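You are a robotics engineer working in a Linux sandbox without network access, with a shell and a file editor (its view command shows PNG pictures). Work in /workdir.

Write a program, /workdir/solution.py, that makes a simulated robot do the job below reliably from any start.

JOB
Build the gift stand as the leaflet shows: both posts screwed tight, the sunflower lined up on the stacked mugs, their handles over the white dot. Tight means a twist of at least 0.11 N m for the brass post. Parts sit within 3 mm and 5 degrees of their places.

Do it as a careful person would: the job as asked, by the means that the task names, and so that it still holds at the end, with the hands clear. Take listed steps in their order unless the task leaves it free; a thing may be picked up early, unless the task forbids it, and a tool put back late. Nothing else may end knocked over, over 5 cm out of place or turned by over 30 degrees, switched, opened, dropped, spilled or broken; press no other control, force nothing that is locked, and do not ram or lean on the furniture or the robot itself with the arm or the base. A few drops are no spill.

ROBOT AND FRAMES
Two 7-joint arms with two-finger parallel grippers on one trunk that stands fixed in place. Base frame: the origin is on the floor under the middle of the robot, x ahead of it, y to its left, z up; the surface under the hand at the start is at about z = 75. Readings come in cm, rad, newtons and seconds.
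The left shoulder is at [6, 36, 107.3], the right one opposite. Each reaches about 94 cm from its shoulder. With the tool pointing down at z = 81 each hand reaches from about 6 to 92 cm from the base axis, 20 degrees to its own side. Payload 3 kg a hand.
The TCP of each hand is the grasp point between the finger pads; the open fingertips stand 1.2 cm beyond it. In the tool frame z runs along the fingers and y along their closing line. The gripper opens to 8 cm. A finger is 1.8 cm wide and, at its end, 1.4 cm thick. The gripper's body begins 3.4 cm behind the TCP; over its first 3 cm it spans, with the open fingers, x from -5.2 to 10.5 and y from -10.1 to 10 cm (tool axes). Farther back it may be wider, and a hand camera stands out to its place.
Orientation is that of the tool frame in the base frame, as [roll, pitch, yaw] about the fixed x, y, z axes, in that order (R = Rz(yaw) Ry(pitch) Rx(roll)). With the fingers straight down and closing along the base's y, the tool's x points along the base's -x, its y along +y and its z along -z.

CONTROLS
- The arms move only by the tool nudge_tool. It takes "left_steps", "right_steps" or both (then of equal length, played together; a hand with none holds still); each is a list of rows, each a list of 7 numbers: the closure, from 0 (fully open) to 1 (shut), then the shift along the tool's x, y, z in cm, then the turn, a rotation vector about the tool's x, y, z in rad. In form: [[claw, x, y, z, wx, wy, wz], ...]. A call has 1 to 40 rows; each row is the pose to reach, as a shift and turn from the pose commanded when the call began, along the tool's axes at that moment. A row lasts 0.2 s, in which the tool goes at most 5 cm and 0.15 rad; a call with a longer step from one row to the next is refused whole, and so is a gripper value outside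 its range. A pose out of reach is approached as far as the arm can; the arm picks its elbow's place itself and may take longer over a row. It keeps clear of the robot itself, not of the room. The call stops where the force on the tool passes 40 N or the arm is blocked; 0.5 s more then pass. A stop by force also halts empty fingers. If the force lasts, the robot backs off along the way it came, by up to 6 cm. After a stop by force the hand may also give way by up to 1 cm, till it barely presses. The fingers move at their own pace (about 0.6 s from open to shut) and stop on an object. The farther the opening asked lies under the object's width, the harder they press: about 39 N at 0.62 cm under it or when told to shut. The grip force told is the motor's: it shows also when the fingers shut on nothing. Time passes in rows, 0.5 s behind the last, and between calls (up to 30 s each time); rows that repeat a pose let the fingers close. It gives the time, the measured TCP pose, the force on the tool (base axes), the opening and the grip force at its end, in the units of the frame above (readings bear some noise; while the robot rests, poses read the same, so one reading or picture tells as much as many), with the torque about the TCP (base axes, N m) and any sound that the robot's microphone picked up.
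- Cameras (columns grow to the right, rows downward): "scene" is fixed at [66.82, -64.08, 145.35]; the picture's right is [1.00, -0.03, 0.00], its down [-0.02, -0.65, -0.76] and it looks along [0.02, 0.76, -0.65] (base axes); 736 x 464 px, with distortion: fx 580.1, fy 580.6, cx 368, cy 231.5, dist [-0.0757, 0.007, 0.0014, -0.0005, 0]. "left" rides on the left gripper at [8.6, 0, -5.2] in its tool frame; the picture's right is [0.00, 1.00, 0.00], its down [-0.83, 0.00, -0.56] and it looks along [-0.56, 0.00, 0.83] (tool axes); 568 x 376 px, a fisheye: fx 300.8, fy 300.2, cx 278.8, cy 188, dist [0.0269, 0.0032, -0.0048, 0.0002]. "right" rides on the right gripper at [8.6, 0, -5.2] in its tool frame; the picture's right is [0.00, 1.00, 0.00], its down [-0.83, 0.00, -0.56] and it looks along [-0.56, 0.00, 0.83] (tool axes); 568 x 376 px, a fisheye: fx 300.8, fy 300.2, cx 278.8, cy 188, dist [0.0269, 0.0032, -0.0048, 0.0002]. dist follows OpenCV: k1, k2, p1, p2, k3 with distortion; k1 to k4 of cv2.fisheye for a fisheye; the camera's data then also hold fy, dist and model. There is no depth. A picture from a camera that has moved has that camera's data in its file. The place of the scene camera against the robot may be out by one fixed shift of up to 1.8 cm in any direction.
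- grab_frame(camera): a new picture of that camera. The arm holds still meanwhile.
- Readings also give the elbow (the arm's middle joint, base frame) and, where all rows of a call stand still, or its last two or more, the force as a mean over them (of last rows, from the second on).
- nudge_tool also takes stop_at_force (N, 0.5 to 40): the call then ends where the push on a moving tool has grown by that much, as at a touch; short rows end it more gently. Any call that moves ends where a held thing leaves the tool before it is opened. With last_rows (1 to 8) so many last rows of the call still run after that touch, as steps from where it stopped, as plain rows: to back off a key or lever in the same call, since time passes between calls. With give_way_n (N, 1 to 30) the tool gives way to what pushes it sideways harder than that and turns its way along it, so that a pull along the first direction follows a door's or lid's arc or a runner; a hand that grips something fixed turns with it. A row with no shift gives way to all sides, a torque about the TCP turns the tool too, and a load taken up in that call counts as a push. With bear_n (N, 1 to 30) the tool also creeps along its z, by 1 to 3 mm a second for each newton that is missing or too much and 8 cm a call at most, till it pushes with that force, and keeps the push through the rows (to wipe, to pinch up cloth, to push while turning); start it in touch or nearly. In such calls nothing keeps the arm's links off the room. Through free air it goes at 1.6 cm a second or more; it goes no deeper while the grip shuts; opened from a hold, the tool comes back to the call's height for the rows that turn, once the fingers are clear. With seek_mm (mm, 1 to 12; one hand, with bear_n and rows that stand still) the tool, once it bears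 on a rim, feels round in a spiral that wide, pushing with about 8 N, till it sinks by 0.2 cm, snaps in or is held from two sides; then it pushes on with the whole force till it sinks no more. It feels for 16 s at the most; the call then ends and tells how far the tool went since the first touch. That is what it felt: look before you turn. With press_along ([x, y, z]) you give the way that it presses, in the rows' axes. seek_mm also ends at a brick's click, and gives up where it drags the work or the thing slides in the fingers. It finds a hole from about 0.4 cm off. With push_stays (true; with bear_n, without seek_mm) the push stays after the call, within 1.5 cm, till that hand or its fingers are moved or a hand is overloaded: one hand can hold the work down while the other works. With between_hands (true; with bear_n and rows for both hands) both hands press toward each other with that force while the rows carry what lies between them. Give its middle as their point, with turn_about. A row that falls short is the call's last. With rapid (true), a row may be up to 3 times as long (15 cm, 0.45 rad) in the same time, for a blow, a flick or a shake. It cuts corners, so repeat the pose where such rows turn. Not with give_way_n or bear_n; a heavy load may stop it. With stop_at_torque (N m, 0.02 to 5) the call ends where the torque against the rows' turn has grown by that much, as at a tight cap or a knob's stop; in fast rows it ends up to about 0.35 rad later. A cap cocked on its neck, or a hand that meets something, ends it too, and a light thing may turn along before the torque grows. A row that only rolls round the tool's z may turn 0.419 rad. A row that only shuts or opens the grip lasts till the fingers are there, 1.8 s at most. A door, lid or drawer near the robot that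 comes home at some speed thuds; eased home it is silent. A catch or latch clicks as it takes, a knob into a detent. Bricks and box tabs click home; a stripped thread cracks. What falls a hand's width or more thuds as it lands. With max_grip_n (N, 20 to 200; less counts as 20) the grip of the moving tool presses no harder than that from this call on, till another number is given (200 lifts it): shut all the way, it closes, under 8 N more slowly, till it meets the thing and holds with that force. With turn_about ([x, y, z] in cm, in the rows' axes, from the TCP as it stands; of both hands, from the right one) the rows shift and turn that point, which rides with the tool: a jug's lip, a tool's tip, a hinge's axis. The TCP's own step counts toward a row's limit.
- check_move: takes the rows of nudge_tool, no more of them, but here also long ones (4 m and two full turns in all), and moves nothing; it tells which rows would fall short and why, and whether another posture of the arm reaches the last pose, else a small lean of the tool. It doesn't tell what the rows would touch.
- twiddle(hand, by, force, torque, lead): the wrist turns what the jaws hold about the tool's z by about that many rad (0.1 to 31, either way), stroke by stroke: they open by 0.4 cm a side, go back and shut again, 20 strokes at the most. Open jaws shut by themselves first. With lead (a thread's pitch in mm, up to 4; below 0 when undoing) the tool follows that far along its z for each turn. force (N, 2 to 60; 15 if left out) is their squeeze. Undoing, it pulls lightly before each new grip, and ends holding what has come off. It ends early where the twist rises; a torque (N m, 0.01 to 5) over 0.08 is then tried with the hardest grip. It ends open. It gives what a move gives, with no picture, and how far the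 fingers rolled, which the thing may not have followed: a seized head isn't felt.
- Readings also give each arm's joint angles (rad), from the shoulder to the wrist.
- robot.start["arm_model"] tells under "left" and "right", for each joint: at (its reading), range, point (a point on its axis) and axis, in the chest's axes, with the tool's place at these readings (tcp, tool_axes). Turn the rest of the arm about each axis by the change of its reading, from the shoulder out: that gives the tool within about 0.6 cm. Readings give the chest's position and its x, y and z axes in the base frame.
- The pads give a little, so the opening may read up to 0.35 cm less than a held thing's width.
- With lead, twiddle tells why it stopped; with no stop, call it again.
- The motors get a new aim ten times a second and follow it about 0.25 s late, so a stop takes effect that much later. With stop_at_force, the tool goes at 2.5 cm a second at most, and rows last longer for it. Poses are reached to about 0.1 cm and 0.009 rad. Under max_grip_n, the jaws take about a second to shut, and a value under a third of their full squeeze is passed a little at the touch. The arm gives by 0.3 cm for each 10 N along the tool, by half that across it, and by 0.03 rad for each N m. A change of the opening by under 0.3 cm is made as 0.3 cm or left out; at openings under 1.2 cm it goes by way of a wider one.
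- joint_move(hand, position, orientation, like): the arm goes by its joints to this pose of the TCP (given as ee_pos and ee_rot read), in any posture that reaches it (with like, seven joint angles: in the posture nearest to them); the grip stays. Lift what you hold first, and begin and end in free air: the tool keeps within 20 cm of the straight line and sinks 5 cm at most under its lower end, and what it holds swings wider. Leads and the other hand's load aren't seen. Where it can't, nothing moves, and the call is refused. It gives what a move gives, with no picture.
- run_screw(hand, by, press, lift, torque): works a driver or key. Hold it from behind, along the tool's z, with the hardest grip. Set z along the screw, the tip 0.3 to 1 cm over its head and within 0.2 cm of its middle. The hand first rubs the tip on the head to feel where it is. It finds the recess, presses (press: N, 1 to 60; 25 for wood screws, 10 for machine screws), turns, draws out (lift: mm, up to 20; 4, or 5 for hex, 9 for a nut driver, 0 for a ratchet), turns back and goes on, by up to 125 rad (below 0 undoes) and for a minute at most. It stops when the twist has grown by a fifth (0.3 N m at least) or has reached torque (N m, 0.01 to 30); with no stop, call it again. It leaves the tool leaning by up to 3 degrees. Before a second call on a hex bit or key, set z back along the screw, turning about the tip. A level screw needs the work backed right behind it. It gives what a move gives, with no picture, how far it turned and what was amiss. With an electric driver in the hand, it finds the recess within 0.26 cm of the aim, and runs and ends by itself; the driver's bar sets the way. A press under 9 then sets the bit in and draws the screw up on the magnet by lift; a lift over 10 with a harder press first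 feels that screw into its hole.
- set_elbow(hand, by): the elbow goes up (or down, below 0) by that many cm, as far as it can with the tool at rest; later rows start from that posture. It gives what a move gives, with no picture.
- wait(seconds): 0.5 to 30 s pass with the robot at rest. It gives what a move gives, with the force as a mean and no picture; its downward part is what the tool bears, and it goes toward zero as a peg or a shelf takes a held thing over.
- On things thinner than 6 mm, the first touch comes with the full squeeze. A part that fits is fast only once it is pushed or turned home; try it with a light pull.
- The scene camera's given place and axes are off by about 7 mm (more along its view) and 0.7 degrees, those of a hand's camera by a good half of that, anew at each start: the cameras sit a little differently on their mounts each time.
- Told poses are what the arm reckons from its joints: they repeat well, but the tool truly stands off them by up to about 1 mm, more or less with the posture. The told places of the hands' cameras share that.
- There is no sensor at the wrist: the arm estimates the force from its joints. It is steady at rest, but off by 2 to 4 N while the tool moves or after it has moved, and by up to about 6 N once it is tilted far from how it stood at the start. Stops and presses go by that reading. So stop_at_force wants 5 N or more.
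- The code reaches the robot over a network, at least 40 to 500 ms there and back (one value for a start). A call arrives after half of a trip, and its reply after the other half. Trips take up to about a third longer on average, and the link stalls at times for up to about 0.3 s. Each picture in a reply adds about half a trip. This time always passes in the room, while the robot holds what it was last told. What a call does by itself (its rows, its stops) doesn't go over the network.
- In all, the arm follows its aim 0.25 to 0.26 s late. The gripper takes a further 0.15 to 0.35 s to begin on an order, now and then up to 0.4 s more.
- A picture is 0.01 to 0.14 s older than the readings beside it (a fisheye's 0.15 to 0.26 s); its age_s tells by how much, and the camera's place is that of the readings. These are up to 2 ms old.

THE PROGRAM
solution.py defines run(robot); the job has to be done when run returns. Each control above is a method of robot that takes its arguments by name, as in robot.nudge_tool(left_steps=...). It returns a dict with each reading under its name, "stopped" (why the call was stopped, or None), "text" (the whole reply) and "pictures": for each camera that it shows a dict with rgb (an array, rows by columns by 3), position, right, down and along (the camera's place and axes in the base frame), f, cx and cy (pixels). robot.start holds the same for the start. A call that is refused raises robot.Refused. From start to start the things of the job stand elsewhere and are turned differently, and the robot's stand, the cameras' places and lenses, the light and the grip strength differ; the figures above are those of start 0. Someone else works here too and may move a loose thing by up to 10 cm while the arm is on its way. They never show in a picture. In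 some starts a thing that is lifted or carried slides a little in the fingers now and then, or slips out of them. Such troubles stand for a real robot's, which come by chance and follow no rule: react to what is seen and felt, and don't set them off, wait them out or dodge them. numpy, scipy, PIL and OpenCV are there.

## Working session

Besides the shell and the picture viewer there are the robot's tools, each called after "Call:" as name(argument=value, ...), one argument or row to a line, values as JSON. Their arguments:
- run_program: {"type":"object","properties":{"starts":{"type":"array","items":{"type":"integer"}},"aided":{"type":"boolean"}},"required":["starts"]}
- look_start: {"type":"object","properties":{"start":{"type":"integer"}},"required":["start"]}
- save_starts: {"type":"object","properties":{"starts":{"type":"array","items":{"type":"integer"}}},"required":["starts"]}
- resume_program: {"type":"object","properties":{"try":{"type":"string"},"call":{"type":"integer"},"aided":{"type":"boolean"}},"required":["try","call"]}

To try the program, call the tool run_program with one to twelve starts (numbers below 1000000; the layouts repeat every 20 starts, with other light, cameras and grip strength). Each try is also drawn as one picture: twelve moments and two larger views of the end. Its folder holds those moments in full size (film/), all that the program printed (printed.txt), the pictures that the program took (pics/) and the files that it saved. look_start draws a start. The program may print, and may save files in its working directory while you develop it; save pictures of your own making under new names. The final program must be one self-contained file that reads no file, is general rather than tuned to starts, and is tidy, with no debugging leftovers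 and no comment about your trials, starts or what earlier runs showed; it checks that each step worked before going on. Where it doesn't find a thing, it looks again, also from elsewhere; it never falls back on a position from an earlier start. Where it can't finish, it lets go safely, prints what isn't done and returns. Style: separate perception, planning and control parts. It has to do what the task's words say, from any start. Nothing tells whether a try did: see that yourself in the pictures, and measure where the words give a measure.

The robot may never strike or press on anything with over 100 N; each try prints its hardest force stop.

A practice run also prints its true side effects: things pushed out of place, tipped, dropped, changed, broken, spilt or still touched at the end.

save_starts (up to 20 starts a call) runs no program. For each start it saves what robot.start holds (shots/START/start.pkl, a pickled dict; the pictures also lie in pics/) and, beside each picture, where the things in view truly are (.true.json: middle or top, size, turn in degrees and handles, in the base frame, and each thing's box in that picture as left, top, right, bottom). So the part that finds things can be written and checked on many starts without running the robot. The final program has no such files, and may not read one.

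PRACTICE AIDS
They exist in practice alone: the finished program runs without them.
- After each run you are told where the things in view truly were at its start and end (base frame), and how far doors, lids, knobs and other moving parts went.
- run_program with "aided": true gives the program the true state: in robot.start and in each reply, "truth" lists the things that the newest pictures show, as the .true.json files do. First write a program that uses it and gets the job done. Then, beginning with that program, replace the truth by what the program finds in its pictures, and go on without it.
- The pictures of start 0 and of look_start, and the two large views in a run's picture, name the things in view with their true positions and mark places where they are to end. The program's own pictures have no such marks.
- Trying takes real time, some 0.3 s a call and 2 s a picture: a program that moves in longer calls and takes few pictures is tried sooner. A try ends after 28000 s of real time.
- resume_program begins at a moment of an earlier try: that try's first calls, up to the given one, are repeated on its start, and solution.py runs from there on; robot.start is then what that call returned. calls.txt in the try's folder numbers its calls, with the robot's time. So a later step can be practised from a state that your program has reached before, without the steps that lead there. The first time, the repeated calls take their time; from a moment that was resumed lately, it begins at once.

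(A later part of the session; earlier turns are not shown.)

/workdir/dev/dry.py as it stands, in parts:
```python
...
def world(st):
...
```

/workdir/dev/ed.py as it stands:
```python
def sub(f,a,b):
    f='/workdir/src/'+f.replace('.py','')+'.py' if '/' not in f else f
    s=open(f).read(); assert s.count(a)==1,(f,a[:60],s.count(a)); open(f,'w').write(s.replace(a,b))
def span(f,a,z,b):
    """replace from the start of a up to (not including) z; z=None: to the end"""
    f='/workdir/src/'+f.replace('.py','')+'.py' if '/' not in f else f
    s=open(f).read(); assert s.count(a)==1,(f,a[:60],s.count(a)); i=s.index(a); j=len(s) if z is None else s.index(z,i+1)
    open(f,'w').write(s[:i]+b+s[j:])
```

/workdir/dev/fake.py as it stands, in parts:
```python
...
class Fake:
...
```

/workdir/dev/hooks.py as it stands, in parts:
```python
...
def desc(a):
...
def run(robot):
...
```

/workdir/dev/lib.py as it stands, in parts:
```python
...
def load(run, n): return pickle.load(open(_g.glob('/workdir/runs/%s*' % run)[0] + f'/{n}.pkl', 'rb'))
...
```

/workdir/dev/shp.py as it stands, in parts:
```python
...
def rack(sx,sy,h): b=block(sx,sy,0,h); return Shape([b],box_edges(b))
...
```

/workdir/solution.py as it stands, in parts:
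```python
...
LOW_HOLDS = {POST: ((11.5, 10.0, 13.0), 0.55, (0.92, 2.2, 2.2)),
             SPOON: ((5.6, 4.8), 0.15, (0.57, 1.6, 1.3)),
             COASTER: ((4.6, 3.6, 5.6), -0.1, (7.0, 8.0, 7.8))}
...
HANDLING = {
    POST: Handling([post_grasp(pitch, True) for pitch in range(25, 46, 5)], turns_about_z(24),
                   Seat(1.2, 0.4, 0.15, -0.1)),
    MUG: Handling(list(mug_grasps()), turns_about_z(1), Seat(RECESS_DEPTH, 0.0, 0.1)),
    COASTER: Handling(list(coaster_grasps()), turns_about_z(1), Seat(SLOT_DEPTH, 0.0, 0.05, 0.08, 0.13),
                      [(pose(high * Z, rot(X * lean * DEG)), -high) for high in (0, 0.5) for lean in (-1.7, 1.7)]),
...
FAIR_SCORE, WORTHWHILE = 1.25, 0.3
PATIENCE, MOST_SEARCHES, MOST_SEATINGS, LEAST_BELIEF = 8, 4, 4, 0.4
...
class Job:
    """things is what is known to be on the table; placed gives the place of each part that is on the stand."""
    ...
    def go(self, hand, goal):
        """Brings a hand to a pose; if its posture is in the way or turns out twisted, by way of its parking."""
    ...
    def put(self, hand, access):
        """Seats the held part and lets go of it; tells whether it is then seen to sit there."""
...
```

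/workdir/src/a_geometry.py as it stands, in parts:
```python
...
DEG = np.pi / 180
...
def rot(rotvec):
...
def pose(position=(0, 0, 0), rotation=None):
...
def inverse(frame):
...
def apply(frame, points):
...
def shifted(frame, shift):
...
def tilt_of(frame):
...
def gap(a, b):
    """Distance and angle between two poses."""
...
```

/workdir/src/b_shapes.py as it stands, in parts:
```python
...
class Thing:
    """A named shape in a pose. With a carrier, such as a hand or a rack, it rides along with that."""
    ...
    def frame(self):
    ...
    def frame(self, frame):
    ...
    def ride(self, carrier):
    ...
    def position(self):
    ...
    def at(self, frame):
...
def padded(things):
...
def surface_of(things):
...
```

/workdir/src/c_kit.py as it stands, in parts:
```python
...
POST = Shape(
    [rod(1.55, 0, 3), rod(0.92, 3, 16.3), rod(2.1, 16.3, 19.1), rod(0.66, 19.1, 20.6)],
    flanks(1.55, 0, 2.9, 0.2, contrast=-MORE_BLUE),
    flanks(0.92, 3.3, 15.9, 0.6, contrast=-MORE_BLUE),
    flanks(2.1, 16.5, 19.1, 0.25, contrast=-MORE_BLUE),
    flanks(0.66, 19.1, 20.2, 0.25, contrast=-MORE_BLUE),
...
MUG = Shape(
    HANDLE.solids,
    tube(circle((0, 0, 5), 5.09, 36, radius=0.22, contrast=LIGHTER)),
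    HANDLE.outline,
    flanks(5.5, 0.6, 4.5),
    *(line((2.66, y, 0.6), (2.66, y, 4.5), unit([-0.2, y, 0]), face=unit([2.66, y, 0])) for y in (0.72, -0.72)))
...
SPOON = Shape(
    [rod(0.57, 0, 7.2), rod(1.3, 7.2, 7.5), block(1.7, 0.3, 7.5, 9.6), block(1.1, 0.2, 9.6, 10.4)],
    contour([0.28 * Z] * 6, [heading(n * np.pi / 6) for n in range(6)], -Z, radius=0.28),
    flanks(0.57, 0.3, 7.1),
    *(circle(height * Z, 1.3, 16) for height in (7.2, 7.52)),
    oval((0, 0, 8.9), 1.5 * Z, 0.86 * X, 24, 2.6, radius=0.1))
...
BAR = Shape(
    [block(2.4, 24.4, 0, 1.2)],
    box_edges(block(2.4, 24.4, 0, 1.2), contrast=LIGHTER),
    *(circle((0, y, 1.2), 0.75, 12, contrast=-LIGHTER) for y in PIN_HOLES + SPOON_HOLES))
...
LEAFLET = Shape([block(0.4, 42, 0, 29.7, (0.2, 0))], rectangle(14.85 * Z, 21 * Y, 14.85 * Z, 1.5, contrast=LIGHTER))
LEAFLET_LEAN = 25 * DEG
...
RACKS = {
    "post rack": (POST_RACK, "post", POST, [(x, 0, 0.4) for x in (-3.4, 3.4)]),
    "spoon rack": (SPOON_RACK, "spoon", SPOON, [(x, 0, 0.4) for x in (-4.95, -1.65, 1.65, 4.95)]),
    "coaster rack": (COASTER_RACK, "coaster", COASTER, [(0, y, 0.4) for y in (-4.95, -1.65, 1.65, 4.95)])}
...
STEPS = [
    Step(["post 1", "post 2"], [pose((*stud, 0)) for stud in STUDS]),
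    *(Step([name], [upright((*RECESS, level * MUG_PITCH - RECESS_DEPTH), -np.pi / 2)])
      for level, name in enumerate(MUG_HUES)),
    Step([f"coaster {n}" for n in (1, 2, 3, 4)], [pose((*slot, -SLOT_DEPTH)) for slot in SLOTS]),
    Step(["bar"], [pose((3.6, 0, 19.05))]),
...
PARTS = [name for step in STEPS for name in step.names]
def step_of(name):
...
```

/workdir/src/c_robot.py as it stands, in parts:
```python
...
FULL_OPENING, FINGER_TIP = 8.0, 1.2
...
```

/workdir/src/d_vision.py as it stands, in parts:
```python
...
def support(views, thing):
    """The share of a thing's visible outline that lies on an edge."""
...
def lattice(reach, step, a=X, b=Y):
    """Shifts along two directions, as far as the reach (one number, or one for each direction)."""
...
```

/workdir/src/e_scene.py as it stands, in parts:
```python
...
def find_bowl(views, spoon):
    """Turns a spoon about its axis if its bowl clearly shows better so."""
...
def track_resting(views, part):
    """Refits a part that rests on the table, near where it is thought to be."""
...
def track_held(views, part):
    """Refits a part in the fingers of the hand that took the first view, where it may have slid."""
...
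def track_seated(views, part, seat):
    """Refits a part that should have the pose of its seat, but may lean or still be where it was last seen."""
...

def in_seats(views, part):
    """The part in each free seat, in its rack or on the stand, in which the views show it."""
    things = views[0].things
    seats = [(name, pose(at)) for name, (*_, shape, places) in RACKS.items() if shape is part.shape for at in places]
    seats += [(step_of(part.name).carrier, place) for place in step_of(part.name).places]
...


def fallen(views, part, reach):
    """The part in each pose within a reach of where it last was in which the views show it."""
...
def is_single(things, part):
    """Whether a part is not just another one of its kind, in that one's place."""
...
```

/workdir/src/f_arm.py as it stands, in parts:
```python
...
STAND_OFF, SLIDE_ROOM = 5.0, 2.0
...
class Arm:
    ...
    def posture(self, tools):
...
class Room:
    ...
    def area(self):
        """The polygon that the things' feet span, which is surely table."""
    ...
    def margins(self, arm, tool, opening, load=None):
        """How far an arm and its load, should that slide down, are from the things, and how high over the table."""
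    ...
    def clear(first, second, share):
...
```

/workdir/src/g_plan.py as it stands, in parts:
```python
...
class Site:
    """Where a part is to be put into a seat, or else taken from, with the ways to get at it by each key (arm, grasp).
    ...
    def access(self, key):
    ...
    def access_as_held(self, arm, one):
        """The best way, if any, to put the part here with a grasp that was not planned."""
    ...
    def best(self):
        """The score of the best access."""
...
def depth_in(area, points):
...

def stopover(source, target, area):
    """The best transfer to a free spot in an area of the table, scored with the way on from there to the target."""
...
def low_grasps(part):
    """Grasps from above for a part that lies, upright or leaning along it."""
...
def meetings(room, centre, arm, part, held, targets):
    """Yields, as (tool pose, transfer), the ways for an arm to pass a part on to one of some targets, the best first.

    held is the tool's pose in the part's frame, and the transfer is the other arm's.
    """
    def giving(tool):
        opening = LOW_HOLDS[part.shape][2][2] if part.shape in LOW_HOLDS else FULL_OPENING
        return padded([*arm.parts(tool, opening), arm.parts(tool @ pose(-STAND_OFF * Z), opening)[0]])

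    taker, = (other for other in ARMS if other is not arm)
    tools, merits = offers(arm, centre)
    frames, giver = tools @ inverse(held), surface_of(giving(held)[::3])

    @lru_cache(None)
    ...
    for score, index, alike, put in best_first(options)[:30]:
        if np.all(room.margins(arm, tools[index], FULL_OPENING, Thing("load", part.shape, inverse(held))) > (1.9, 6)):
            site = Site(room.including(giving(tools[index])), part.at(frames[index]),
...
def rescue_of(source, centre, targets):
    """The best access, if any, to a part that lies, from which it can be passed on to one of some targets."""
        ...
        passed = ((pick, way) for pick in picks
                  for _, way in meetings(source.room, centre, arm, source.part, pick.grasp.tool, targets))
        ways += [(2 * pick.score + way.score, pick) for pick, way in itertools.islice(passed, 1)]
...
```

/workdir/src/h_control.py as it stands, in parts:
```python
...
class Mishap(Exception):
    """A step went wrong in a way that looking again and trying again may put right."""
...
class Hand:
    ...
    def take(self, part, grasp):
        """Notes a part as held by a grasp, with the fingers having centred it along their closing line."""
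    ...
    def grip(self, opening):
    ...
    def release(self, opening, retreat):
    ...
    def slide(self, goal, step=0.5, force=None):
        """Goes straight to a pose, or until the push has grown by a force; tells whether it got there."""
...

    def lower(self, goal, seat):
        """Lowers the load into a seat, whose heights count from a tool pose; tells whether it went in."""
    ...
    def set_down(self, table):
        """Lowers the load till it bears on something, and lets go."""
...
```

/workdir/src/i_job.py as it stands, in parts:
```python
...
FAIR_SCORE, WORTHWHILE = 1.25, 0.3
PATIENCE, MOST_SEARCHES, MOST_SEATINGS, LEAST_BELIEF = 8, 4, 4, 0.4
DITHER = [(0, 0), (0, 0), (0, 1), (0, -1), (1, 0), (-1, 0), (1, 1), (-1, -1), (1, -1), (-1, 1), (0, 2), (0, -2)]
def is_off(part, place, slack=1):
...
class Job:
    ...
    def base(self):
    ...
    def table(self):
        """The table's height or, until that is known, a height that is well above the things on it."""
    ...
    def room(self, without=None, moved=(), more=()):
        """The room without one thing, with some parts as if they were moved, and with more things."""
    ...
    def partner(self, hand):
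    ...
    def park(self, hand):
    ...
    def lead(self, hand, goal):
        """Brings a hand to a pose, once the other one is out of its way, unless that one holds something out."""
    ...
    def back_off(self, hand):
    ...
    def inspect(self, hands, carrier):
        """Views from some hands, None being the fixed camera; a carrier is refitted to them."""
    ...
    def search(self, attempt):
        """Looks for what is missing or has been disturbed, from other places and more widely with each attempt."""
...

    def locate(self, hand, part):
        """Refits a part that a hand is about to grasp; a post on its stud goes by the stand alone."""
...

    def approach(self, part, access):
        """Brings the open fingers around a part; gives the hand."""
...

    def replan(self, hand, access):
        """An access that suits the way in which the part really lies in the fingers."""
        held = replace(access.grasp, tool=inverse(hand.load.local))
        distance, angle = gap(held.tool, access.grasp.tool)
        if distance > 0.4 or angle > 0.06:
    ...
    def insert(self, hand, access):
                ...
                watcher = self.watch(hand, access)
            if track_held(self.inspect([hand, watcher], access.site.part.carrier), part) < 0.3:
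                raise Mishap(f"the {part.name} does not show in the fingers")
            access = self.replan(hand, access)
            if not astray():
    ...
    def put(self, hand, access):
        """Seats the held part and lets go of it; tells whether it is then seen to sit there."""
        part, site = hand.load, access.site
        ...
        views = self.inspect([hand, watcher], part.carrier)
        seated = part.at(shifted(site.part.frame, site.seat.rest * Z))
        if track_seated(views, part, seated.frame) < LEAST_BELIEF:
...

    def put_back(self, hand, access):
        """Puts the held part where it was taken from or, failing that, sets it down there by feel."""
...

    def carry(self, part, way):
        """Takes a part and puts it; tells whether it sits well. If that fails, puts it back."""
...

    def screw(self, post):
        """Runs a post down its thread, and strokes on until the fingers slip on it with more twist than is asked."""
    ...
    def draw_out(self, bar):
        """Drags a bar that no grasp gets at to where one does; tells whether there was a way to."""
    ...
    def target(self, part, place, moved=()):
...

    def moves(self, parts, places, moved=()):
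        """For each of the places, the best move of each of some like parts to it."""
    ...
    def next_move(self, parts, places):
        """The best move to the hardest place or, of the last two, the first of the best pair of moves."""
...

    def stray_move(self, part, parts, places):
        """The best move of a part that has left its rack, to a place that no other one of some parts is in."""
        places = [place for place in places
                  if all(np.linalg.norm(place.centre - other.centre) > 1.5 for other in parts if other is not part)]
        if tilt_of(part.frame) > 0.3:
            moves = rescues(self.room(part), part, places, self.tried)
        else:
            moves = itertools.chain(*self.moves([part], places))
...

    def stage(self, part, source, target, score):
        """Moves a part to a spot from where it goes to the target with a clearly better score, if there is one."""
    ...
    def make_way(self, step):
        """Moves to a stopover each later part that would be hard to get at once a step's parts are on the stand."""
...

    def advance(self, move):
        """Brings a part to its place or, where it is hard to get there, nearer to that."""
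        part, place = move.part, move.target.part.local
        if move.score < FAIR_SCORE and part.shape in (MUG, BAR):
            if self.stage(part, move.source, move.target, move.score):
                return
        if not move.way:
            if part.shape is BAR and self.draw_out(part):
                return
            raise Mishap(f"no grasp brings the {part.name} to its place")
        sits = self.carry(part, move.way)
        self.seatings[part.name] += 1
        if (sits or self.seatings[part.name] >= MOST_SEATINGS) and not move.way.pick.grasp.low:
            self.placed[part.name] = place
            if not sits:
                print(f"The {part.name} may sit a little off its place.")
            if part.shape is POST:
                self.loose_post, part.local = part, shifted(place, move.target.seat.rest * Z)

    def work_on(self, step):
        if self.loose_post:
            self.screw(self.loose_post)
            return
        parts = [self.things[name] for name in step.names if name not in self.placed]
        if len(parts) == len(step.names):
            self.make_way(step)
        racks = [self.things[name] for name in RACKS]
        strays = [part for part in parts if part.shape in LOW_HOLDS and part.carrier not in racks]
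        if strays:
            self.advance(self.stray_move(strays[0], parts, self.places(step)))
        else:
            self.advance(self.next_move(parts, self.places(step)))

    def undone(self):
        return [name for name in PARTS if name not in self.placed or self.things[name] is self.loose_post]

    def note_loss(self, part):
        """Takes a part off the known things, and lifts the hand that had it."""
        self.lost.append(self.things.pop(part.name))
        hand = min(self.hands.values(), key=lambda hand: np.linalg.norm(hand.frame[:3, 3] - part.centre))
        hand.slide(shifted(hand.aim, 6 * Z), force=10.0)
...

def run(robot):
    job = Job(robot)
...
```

```bash
cd /workdir; cat > /tmp/e2.py <<'E'
from ed import *
span('i_job','    def locate(self, hand, part):','    def approach(','''    def locate_held(self, hand, watcher=None, carrier=None):
        """Refits a hand's load, and a carrier, to views from that hand and from a watcher or the fixed camera."""
        views = self.inspect([hand, watcher], carrier)
        if track_held(views, hand.load) < 0.3:
            raise Mishap(f"the {hand.load.name} does not show in the fingers")
        if hand.grasp.low and hand.load.shape is SPOON:
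            find_bowl(views, hand.load)

    def locate(self, hand, part):
        """Refits a part that a hand is about to grasp; a post on its stud goes by the stand alone."""
        if part is self.partner(hand).load:
            self.locate_held(part.carrier, hand)
            return
        views = self.inspect([hand], part.carrier)
        if part is not self.loose_post:
            if (track_seated(views, part, part.frame) if part.carrier else track_resting(views, part)) < LEAST_BELIEF:
                raise Mishap(f"the {part.name} is not where it was", lost=part)

''')
span('i_job','    def replan(self, hand, access):','        distance, angle = gap(held.tool','''    def seize(self, part, access):
        """Grips a part; if the other hand held it, that one lets go. Gives the hand."""
        hand, grasp = self.approach(part, access), access.grasp
        hand.grip(0.0)
        if abs(hand.width - grasp.width + 0.1) > 0.35:
            hand.release(grasp.opening, access.retreat)
            raise Mishap(f"the fingers did not get hold of the {part.name}", lost=None if part.carrier else part)
        if part is (giver := self.partner(hand)).load:
            giver.release(giver.grasp.release, -STAND_OFF * giver.aim[:3, 2])
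        hand.take(part, grasp)
        return hand

    def replan(self, hand, access):
        """An access that suits the way in which the part really lies in the fingers."""
        held = replace(access.grasp, tool=inverse(hand.load.local))
''')
sub('i_job','''            if track_held(self.inspect([hand, watcher], access.site.part.carrier), part) < 0.3:
                raise Mishap(f"the {part.name} does not show in the fingers")
''','''            self.locate_held(hand, watcher, access.site.part.carrier)
''')
sub('i_job','''        """Seats the held part and lets go of it; tells whether it is then seen to sit there."""''','''        """Seats the held part, lets go of it, and sees how it sits."""''')
span('i_job','''        seated = part.at(shifted(site.part.frame, site.seat.rest * Z))''','    def put_back(','''        if track_seated(views, part, shifted(site.part.frame, site.seat.rest * Z)) < LEAST_BELIEF:
            raise Mishap(f"the {part.name} did not stay where it was put", lost=part)

''')
span('i_job','    def carry(self, part, way):','    def screw(','''    def set_down(self, hand):
        """Lays what a hand holds on free table."""
        with contextlib.suppress(Mishap):
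            self.lead(hand, over_free_table(self.room(hand.load), self.area, hand.arm, hand.aim, hand.load))
        if hand.load:
            hand.set_down(self.table)

    def carry(self, part, way):
        """Takes a part and puts it. If that fails, puts it back."""
        hand = self.seize(part, way.pick)
        try:
            hand.lift(way.pick.site.lift)
            self.put(hand, way.put)
        except Mishap:
            if hand.load:
                self.put_back(hand, way.pick)
            raise
        self.tried.clear()

    def rescue(self, part):
        """Picks up a part that has fallen over, if it can be passed on from there; tells whether it could."""
        source = Site(self.room(part), part, grasps=list(low_grasps(part)), symmetries=[pose()], doubted=self.tried)
        pick = rescue_of(source, self.base.position, self.homes(part))
        if pick:
            self.seize(part, pick).lift(pick.site.lift)
            self.tried.clear()
        return pick is not None

    def deliver(self, hand):
        """Seats what a hand is left holding; if its grasp will not do for that, by way of the other hand."""
        self.locate_held(hand)
        part, targets = hand.load, self.homes(hand.load)
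        held = replace(hand.grasp, tool=inverse(part.local))
        puts = [put for target in targets if not held.low and (put := target.access_as_held(hand.arm, held))]
        if not puts:
            passes = meetings(self.room(part), self.base.position, hand.arm, part, held, targets)
            if not (passes := list(itertools.islice(passes, 1 + 2 * len(self.tried)))):
                self.set_down(hand)
                raise Mishap(f"the {part.name} had to be set down", lost=part)
            tool, way = passes[-1]
            self.tried.append((hand.arm, held))
            self.lead(hand, tool)
            hand, puts = self.seize(part, way.pick), [way.put]
        self.put(hand, max(puts, key=lambda put: put.score))
        self.tried.clear()

''')
sub('i_job','''    def moves(self, parts, places, moved=()):''','''    def homes(self, part):
        """The sites that a stray part may go to: a free place on the stand if it is due there, or else its rack."""
        due = part.name in step_of(self.undone()[0]).names
        return [Site(self.room(part), seat, leeway=[(pose(), -0.5)]) if seat.carrier.name in RACKS
                else self.target(part, seat)
                for seat in free_seats(self.things, part) if due or seat.carrier.name in RACKS]

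    def moves(self, parts, places, moved=()):''')
span('i_job','    def stray_move(','    def stage(','''    def stray_move(self, part, parts, places):
        """The best move of a part that has left its rack, to a place that no other one of some parts is in."""
        places = [place for place in places
                  if all(np.linalg.norm(place.centre - other.centre) > 1.5 for other in parts if other is not part)]
        return max(itertools.chain(*self.moves([part], places)), key=lambda move: move.score)

''')
span('i_job','    def advance(self, move):','def run(robot)','''    def advance(self, move):
        """Brings a part to its place or, where it is hard to get there, nearer to that."""
        part = move.part
        if move.score < FAIR_SCORE and part.shape in (MUG, BAR):
            if self.stage(part, move.source, move.target, move.score):
                return
        if move.way:
            self.carry(part, move.way)
            self.seatings[part.name] += 1
        elif not (part.shape is BAR and self.draw_out(part)):
            self.seatings[part.name] += 2
            raise Mishap(f"no grasp brings the {part.name} to its place", lost=part)

    def accept(self, part, place):
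        """Notes a part as placed if it sits in a place, and tells so. After some seatings, roughly will do."""
        seated = place.at(shifted(place.frame, HANDLING[part.shape].seat.rest * Z))
        if is_off(part, seated, 1 if self.seatings[part.name] < MOST_SEATINGS else ROUGHLY):
            return False
        if is_off(part, seated):
            print(f"The {part.name} may sit a little off its place.")
        self.placed[part.name] = place.local
        part.ride(place.carrier)
        if part.shape is POST:
            self.loose_post, part.frame = part, seated.frame
        return True

    def work_on(self, step):
        """Takes a step further by one part. Those that have left their racks come first, if they can be got at."""
        parts, places = [self.things[name] for name in step.names if name not in self.placed], self.places(step)
        if any(self.accept(part, place) for part in parts for place in places):
            return
        strays = [part for part in parts if part.shape in LOW_HOLDS and getattr(part.carrier, "name", "") not in RACKS]
        fallen_over = [part for part in strays if tilt_of(part.frame) > 0.3]
        if any(map(self.rescue, fallen_over)):
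            return
        if len(parts) == len(step.names):
            self.make_way(step)
        parts = [part for part in parts if part not in fallen_over] or parts
        stray = next((part for part in parts if part in strays), None)
        self.advance(self.stray_move(stray, parts, places) if stray else self.next_move(parts, places))

    def undone(self):
        return [name for name in PARTS if name not in self.placed or self.things.get(name, 0) is self.loose_post]

    def note_loss(self, part):
        """Takes a part off the known things, and the hand that had it away from there."""
        self.lost.append(self.things.pop(part.name))
        self.back_off(min(self.hands.values(), key=lambda hand: np.linalg.norm(hand.frame[:3, 3] - part.centre)))

    def build(self):
        """Works on the first step that is not done, again and again, till all are done or one is given up."""
        rounds, mishaps, searches = collections.Counter(), collections.Counter(), 0
        while undone := self.undone():
            step = step_of(undone[0])
            rounds[step] += 1
            if rounds[step] > 4 * PATIENCE:
                raise Mishap(f"the {undone[0]} gets no nearer to its place")
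            laden = next((hand for hand in self.hands.values() if hand.load), None)
            searches = 0 if all(name in self.things for name in PARTS) else searches + 1
            try:
                if laden:
                    self.deliver(laden)
                elif searches:
                    self.search(searches - 1)
                elif self.loose_post:
                    self.screw(self.loose_post)
                else:
                    self.work_on(step)
            except Mishap as mishap:
                mishaps[step] += 1
                if mishap.lost:
                    self.note_loss(mishap.lost)
                if mishaps[step] > PATIENCE or searches >= MOST_SEARCHES:
                    raise

    def finish(self):
        """Sets down what is still held, and takes the hands away."""
        for hand in self.hands.values():
            if hand.load:
                self.set_down(hand)
                self.back_off(hand)
        for hand in self.hands.values():
            self.park(hand)


''')
sub('i_job','PATIENCE, MOST_SEARCHES, MOST_SEATINGS, LEAST_BELIEF = 8,','PATIENCE, MOST_SEARCHES, MOST_SEATINGS, LEAST_BELIEF = 10,')
sub('h_control','''    def lower(self, goal, seat):''','''    def lift(self, height):
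        if not self.slide(shifted(self.aim, height * Z), force=15.0):
            raise Mishap(f"the {self.load.name} did not come free")

    def lower(self, goal, seat):''')
span('e_scene','def in_seats(','def fallen(','''def free_seats(things, part):
    """The part in each seat, in its rack or on the stand, that no other one is in."""
    seats = [(name, pose(at)) for name, (*_, shape, places) in RACKS.items() if shape is part.shape for at in places]
    seats += [(step_of(part.name).carrier, place) for place in step_of(part.name).places]
    seated = [Thing(part.name, part.shape, place, things[name]) for name, place in seats if name in things]
    return [one for one in seated if is_single(things, one)]


def in_seats(views, part):
    """The part in each free seat in which the views show it."""
    return [one for one in free_seats(views[0].things, part)
            if min(track_seated(views, one, one.frame), support(views, one)) > 0.45]


''')
sub('g_plan','''def stopover(source''','''def over_free_table(room, area, arm, tool, load):
    """The nearest tool pose from which a load can be lowered onto free table, or else the present one."""
    height = apply(tool @ load.local, load.shape.corners)[:, 2].min() - room.table
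    for shift in sorted(lattice(30, 3.0), key=np.linalg.norm):
        down = shifted(tool, shift - height * Z)
        if depth_in(area, [down[:3, 3]]) > 0 and arm.posture(down).ease > 0.1:
            if room.margins(arm, down, FULL_OPENING, load)[0] > 1:
                return shifted(down, 2 * STAND_OFF * Z)
    return tool


def stopover(source''')
sub('g_plan','''
    held is the tool's pose in the part's frame, and the transfer is the other arm's.
    """
    def giving(tool):
        opening = LOW_HOLDS[part.shape][2][2] if part.shape in LOW_HOLDS else FULL_OPENING
        return padded([*arm.parts(tool, opening), arm.parts(tool @ pose(-STAND_OFF * Z), opening)[0]])
''','''
    held is the arm's grasp, and the transfer is the other arm's.
    """
    def giving(tool):
        """The arm as it lets go, and lastly its hand once that has drawn back."""
        return padded([*arm.parts(tool, held.release), arm.parts(tool @ pose(-STAND_OFF * Z), held.release)[0]])
''')
sub('g_plan','''    frames, giver = tools @ inverse(held), surface_of(giving(held)[::3])
''','''    load, giver = part.at(inverse(held.tool)), surface_of(giving(held.tool)[::3])
    frames = tools @ load.local
''')
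sub('g_plan','Thing("load", part.shape, inverse(held)))','load)')
sub('g_plan','source.part, pick.grasp.tool, targets))','source.part, pick.grasp, targets))')
E
./py /tmp/e2.py; awk 'length>120{print FILENAME": "FNR}' src/*.py; cat dev/lib.py | head -30
cat > dev/resc2.py <<'E'
# resc2.py [kind] [made-up n] : rescue planning for the real landings
from fake import *
import pickle
rng=np.random.default_rng(0)
def stagejob(st,kind,k):
    R=Fake(); job=R.job=Job(R); W=job.things; W.update(world(st)); B=W['base']
    W['leaflet']=Thing('leaflet',LEAFLET,pose((99,B.position[1],75),rot(Y*LEAFLET_LEAN))); job.area=job.room().area()
    for step in STEPS:
        mine=kind in step.names[0]
        for n,q in list(zip(step.names,step.places))[:k if mine else 9]:
            W[n].carrier=W[step.carrier]; W[n].local=q; job.placed[n]=q
        if mine: return job,step,W[step.names[k]]
def attempt(st,kind,k,f):
    job,step,p=stagejob(st,kind,k); p.carrier=None; p.frame=f; t=time.time()
    src=Site(job.room(p),p,grasps=list(low_grasps(p)),symmetries=[pose()]); homes=job.homes(p); pick=rescue_of(src,job.base.position,homes)
    s='NONE src %.1f'%src.best()
    if pick:
        tool,way=next(meetings(src.room,job.base.position,pick.arm,p,pick.grasp,homes))
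        d=lambda T:'az%.0f p%.0f'%(np.arctan2(T[1,2],T[0,2])/DEG,np.arccos(-T[2,2])/DEG)
        s='%s | give %s take %s tilt %.0f | %s %s %.1f'%(desc(pick),d(tool),desc(way.pick),tilt_of(way.pick.frame)/DEG,desc(way.put),way.put.site.part.carrier.name,way.score)
    print(st,p.name,(p.centre-job.base.position*(0,1,0)+3.5*Y).round(1),'az %.0f tilt %.0f'%(np.arctan2(f[1,2],f[0,2])/DEG,tilt_of(f)/DEG),'%.0fs'%(time.time()-t),s,flush=True)
    return pick
if __name__=='__main__':
  for st,kind,f in pickle.load(open('dev/landed.pkl','rb')):
    if tilt_of(f)<.3 or f[2,3]<70 or kind not in sys.argv[1:]: continue
    last={'post':1}.get(kind,3)
    attempt(st,kind,rng.integers(last),f) or attempt(st,kind,last,f)
E
(./py dev/resc2.py coaster post > /tmp/r1.txt 2>&1 & ./py dev/resc2.py spoon > /tmp/r2.txt 2>&1; wait; cat /tmp/r1.txt /tmp/r2.txt)
```

```text
import glob as _g, pickle, sys, time
for _f in sorted(_g.glob('/workdir/src/*.py')): exec(compile(open(_f).read(), _f, 'exec'))
np.set_printoptions(precision=2, suppress=True, linewidth=180)
def load(run, n): return pickle.load(open(_g.glob('/workdir/runs/%s*' % run)[0] + f'/{n}.pkl', 'rb'))
def bgr(im, g=0.75): return (255 * np.clip(im[:, :, ::-1], 0, 1) ** g).astype(np.uint8).copy()
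def overlay(view, things, sc=3, crop=True, pad=15, size=None):
    trs = [trace(view, t) for t in things]
    px = np.concatenate([t.pixels for t in trs] + [view.project(t.surface()) for t in things if crop == 'all'])
    h, w = view.image.shape[:2]; x0, y0, x1, y1 = 0, 0, w, h
    if crop and len(px):
        x0, y0 = np.clip(px.min(0) - pad, 0, [w - 2, h - 2]).astype(int); x1, y1 = np.clip(px.max(0) + pad, [x0 + 1, y0 + 1], [w, h]).astype(int)
    if size: sc = min(size[0] / (x1 - x0), size[1] / (y1 - y0))
    im = cv2.resize(bgr(view.image[y0:y1, x0:x1]), None, fx=sc, fy=sc, interpolation=cv2.INTER_CUBIC)
    for t in trs:
        if not len(t.points): continue
        m, c = nearest_edges(view, t, 2)
        for p, mi, ci in zip(t.pixels, m, c):
            q = ((p - [x0, y0] + 0.5) * sc - 0.5)
            cv2.circle(im, tuple((q * 16).astype(int).tolist()), 18, (0, 255, 0) if ci > 0.3 and abs(mi) < 0.9 else (0, 0, 255), -1, cv2.LINE_AA, 4)
    if size: im = np.pad(im, ((0, max(0, size[1] - im.shape[0])), (0, max(0, size[0] - im.shape[1])), (0, 0)))[:size[1], :size[0]]
    return im
def grid(view, o, a, b, ar, br, s=50, g=0.75, step=1):
    o, a, b = map(lambda x: np.array(x, float), (o, a, b))
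    P = o + (ar[0] + np.arange(int((ar[1] - ar[0]) * s)) / s)[None, :, None] * a + (br[1] - np.arange(int((br[1] - br[0]) * s)) / s)[:, None, None] * b
    im = bgr(cv2.remap(view.image, view.project(P).astype(np.float32), None, cv2.INTER_CUBIC), g)
    for u in range(int(np.ceil(ar[0])), int(ar[1]) + 1, step):
        x = int(round((u - ar[0]) * s)); cv2.putText(im, str(u), (x + 2, 12), 0, 0.4, (0, 255, 255), 1)
        for v in range(int(np.ceil(br[0])), int(br[1]) + 1, step): cv2.drawMarker(im, (x, int(round((br[1] - v) * s))), (0, 0, 255), 0, 5, 1)
    for v in range(int(np.ceil(br[0])), int(br[1]) + 1, step): cv2.putText(im, str(v), (2, int((br[1] - v) * s) - 2), 0, 0.4, (0, 255, 255), 1)
    return im
6 post 1 [71.9 -6.1 77.9] az 123 tilt 90 3s r az123 p15D 1.3 | give az90 p60 take l az-61 p26D 2.3 tilt 45 | l az0 p25U 2.3 base 4.0
9 coaster 3 [81.   7.4 77.2] az -90 tilt 89 0s NONE src -9.0
9 coaster 4 [81.   7.4 77.2] az -90 tilt 89 0s NONE src -9.0
11 coaster 2 [66.4  5.5 77. ] az 91 tilt 56 7s l az94 p4U 2.1 | give az-140 p20 take r az70 p89U 2.4 tilt 70 | ~r az-2 p35U 2.4 base 4.9
11 post 1 [ 87.7 -14.9  79.5] az -90 tilt 90 0s NONE src -9.0
11 post 2 [ 87.7 -14.9  79.5] az -90 tilt 90 0s NONE src -9.0
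12 coaster 2 [80.7  7.4 77.2] az -90 tilt 90 0s NONE src -9.0
12 coaster 4 [80.7  7.4 77.2] az -90 tilt 90 0s NONE src -9.0
13 post 1 [68.7 -3.9 76. ] az 90 tilt 88 1s NONE src -9.0
13 post 2 [68.7 -3.9 76. ] az 90 tilt 88 1s NONE src -9.0
5 coaster 1 [80.3  2.3 77.2] az -173 tilt 89 0s NONE src -9.0
5 coaster 4 [80.3  2.3 77.2] az -173 tilt 89 0s NONE src -9.0
7 coaster 1 [66.6  5.1 76.1] az -93 tilt 74 0s NONE src -9.0
7 coaster 4 [66.6  5.1 76.1] az -93 tilt 74 1s NONE src -9.0
8 coaster 1 [75.2  2.3 76.8] az -0 tilt 62 1s NONE src -9.0
8 coaster 4 [75.2  2.3 76.8] az -0 tilt 62 4s r az1 p28D 1.4 | give az115 p20 take l az-112 p76U 2.2 tilt 70 | l az0 p45U 1.8 coaster rack 3.8
14 coaster 1 [80.4  6.7 77.2] az 1 tilt 90 0s NONE src -9.0
14 coaster 4 [80.4  6.7 77.2] az 1 tilt 90 0s NONE src -9.0
17 coaster 1 [82.4  2.2 77.2] az 94 tilt 90 0s NONE src -9.0
17 coaster 4 [82.4  2.2 77.2] az 94 tilt 90 0s NONE src -9.0
18 coaster 1 [69.   6.4 76.6] az 4 tilt 67 6s l az-162 p7U 2.0 | give az-140 p20 take r az-5 p97U 2.3 tilt 100 | ~r az-2 p45U 2.4 base 4.4
18 post 1 [67.9 -7.3 77.1] az -39 tilt 87 0s NONE src -9.0
18 post 2 [67.9 -7.3 77.1] az -39 tilt 87 0s NONE src -9.0
3 spoon 3 [83.6 -8.7 77.4] az 71 tilt 83 2s r az71 p22D 1.5 | give az65 p20 take l az-90 p85D 2.5 tilt 85 | l az0 p25D 2.0 spoon rack 4.4
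6 spoon 2 [ 77.6 -11.2  75.6] az -18 tilt 87 0s NONE src -9.0
6 spoon 4 [ 77.6 -11.2  75.6] az -18 tilt 87 0s NONE src -9.0
6 spoon 2 [ 76.8 -17.3  75.5] az -82 tilt 87 0s NONE src -9.0
6 spoon 4 [ 76.8 -17.3  75.5] az -82 tilt 87 3s r az-82 p3D 0.9 | give az65 p20 take l az-88 p71D 2.5 tilt 70 | l az0 p25D 2.0 spoon rack 4.5
9 spoon 1 [ 79.1 -12.4  75.7] az 19 tilt 86 0s NONE src -9.0
9 spoon 4 [ 79.1 -12.4  75.7] az 19 tilt 86 0s NONE src -9.0
11 spoon 1 [ 85.1 -10.8  78.2] az -90 tilt 103 0s NONE src -9.0
11 spoon 4 [ 85.1 -10.8  78.2] az -90 tilt 103 0s NONE src -9.0
11 spoon 1 [ 79.8 -13.   75.6] az -2 tilt 87 0s NONE src -9.0
11 spoon 4 [ 79.8 -13.   75.6] az -2 tilt 87 0s NONE src -9.0
12 spoon 1 [ 79.7 -11.1  75.6] az -3 tilt 87 0s NONE src -9.0
12 spoon 4 [ 79.7 -11.1  75.6] az -3 tilt 87 0s NONE src -9.0
13 spoon 1 [ 81.8 -10.2  75.6] az -1 tilt 86 0s NONE src -9.0
13 spoon 4 [ 81.8 -10.2  75.6] az -1 tilt 86 0s NONE src -9.0
13 spoon 1 [ 85.2 -13.6  75.6] az 4 tilt 88 0s NONE src -9.0
13 spoon 4 [ 85.2 -13.6  75.6] az 4 tilt 88 0s NONE src -9.0
5 spoon 3 [ 78.8 -18.9  75.6] az -70 tilt 89 0s NONE src -9.0
5 spoon 4 [ 78.8 -18.9  75.6] az -70 tilt 89 0s NONE src -9.0
8 spoon 2 [ 80.6 -12.5  75.6] az 15 tilt 91 0s NONE src -9.0
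8 spoon 4 [ 80.6 -12.5  75.6] az 15 tilt 91 0s NONE src -9.0
8 spoon 3 [ 70.6 -12.9  75.6] az 165 tilt 86 0s NONE src -9.0
8 spoon 4 [ 70.6 -12.9  75.6] az 165 tilt 86 0s NONE src -9.0
14 spoon 2 [ 81.1 -11.   75.6] az -1 tilt 85 0s NONE src -9.0
14 spoon 4 [ 81.1 -11.   75.6] az -1 tilt 85 0s NONE src -9.0
14 spoon 2 [ 81.2 -12.9  75.6] az -11 tilt 87 0s NONE src -9.0
14 spoon 4 [ 81.2 -12.9  75.6] az -11 tilt 87 0s NONE src -9.0
17 spoon 3 [ 82.  -11.3  75.6] az 6 tilt 86 0s NONE src -9.0
17 spoon 4 [ 82.  -11.3  75.6] az 6 tilt 86 0s NONE src -9.0
17 spoon 3 [74.8 -5.4 76.9] az 20 tilt 69 0s NONE src -9.0
17 spoon 4 [74.8 -5.4 76.9] az 20 tilt 69 3s l az20 p21D 2.2 | give az-90 p20 take r az74 p71D 2.4 tilt 70 | r az0 p15D 1.8 spoon rack 4.3
18 spoon 2 [ 80.5 -12.4  75.6] az 25 tilt 87 0s NONE src -9.0
18 spoon 4 [ 80.5 -12.4  75.6] az 25 tilt 87 0s NONE src -9.0
```

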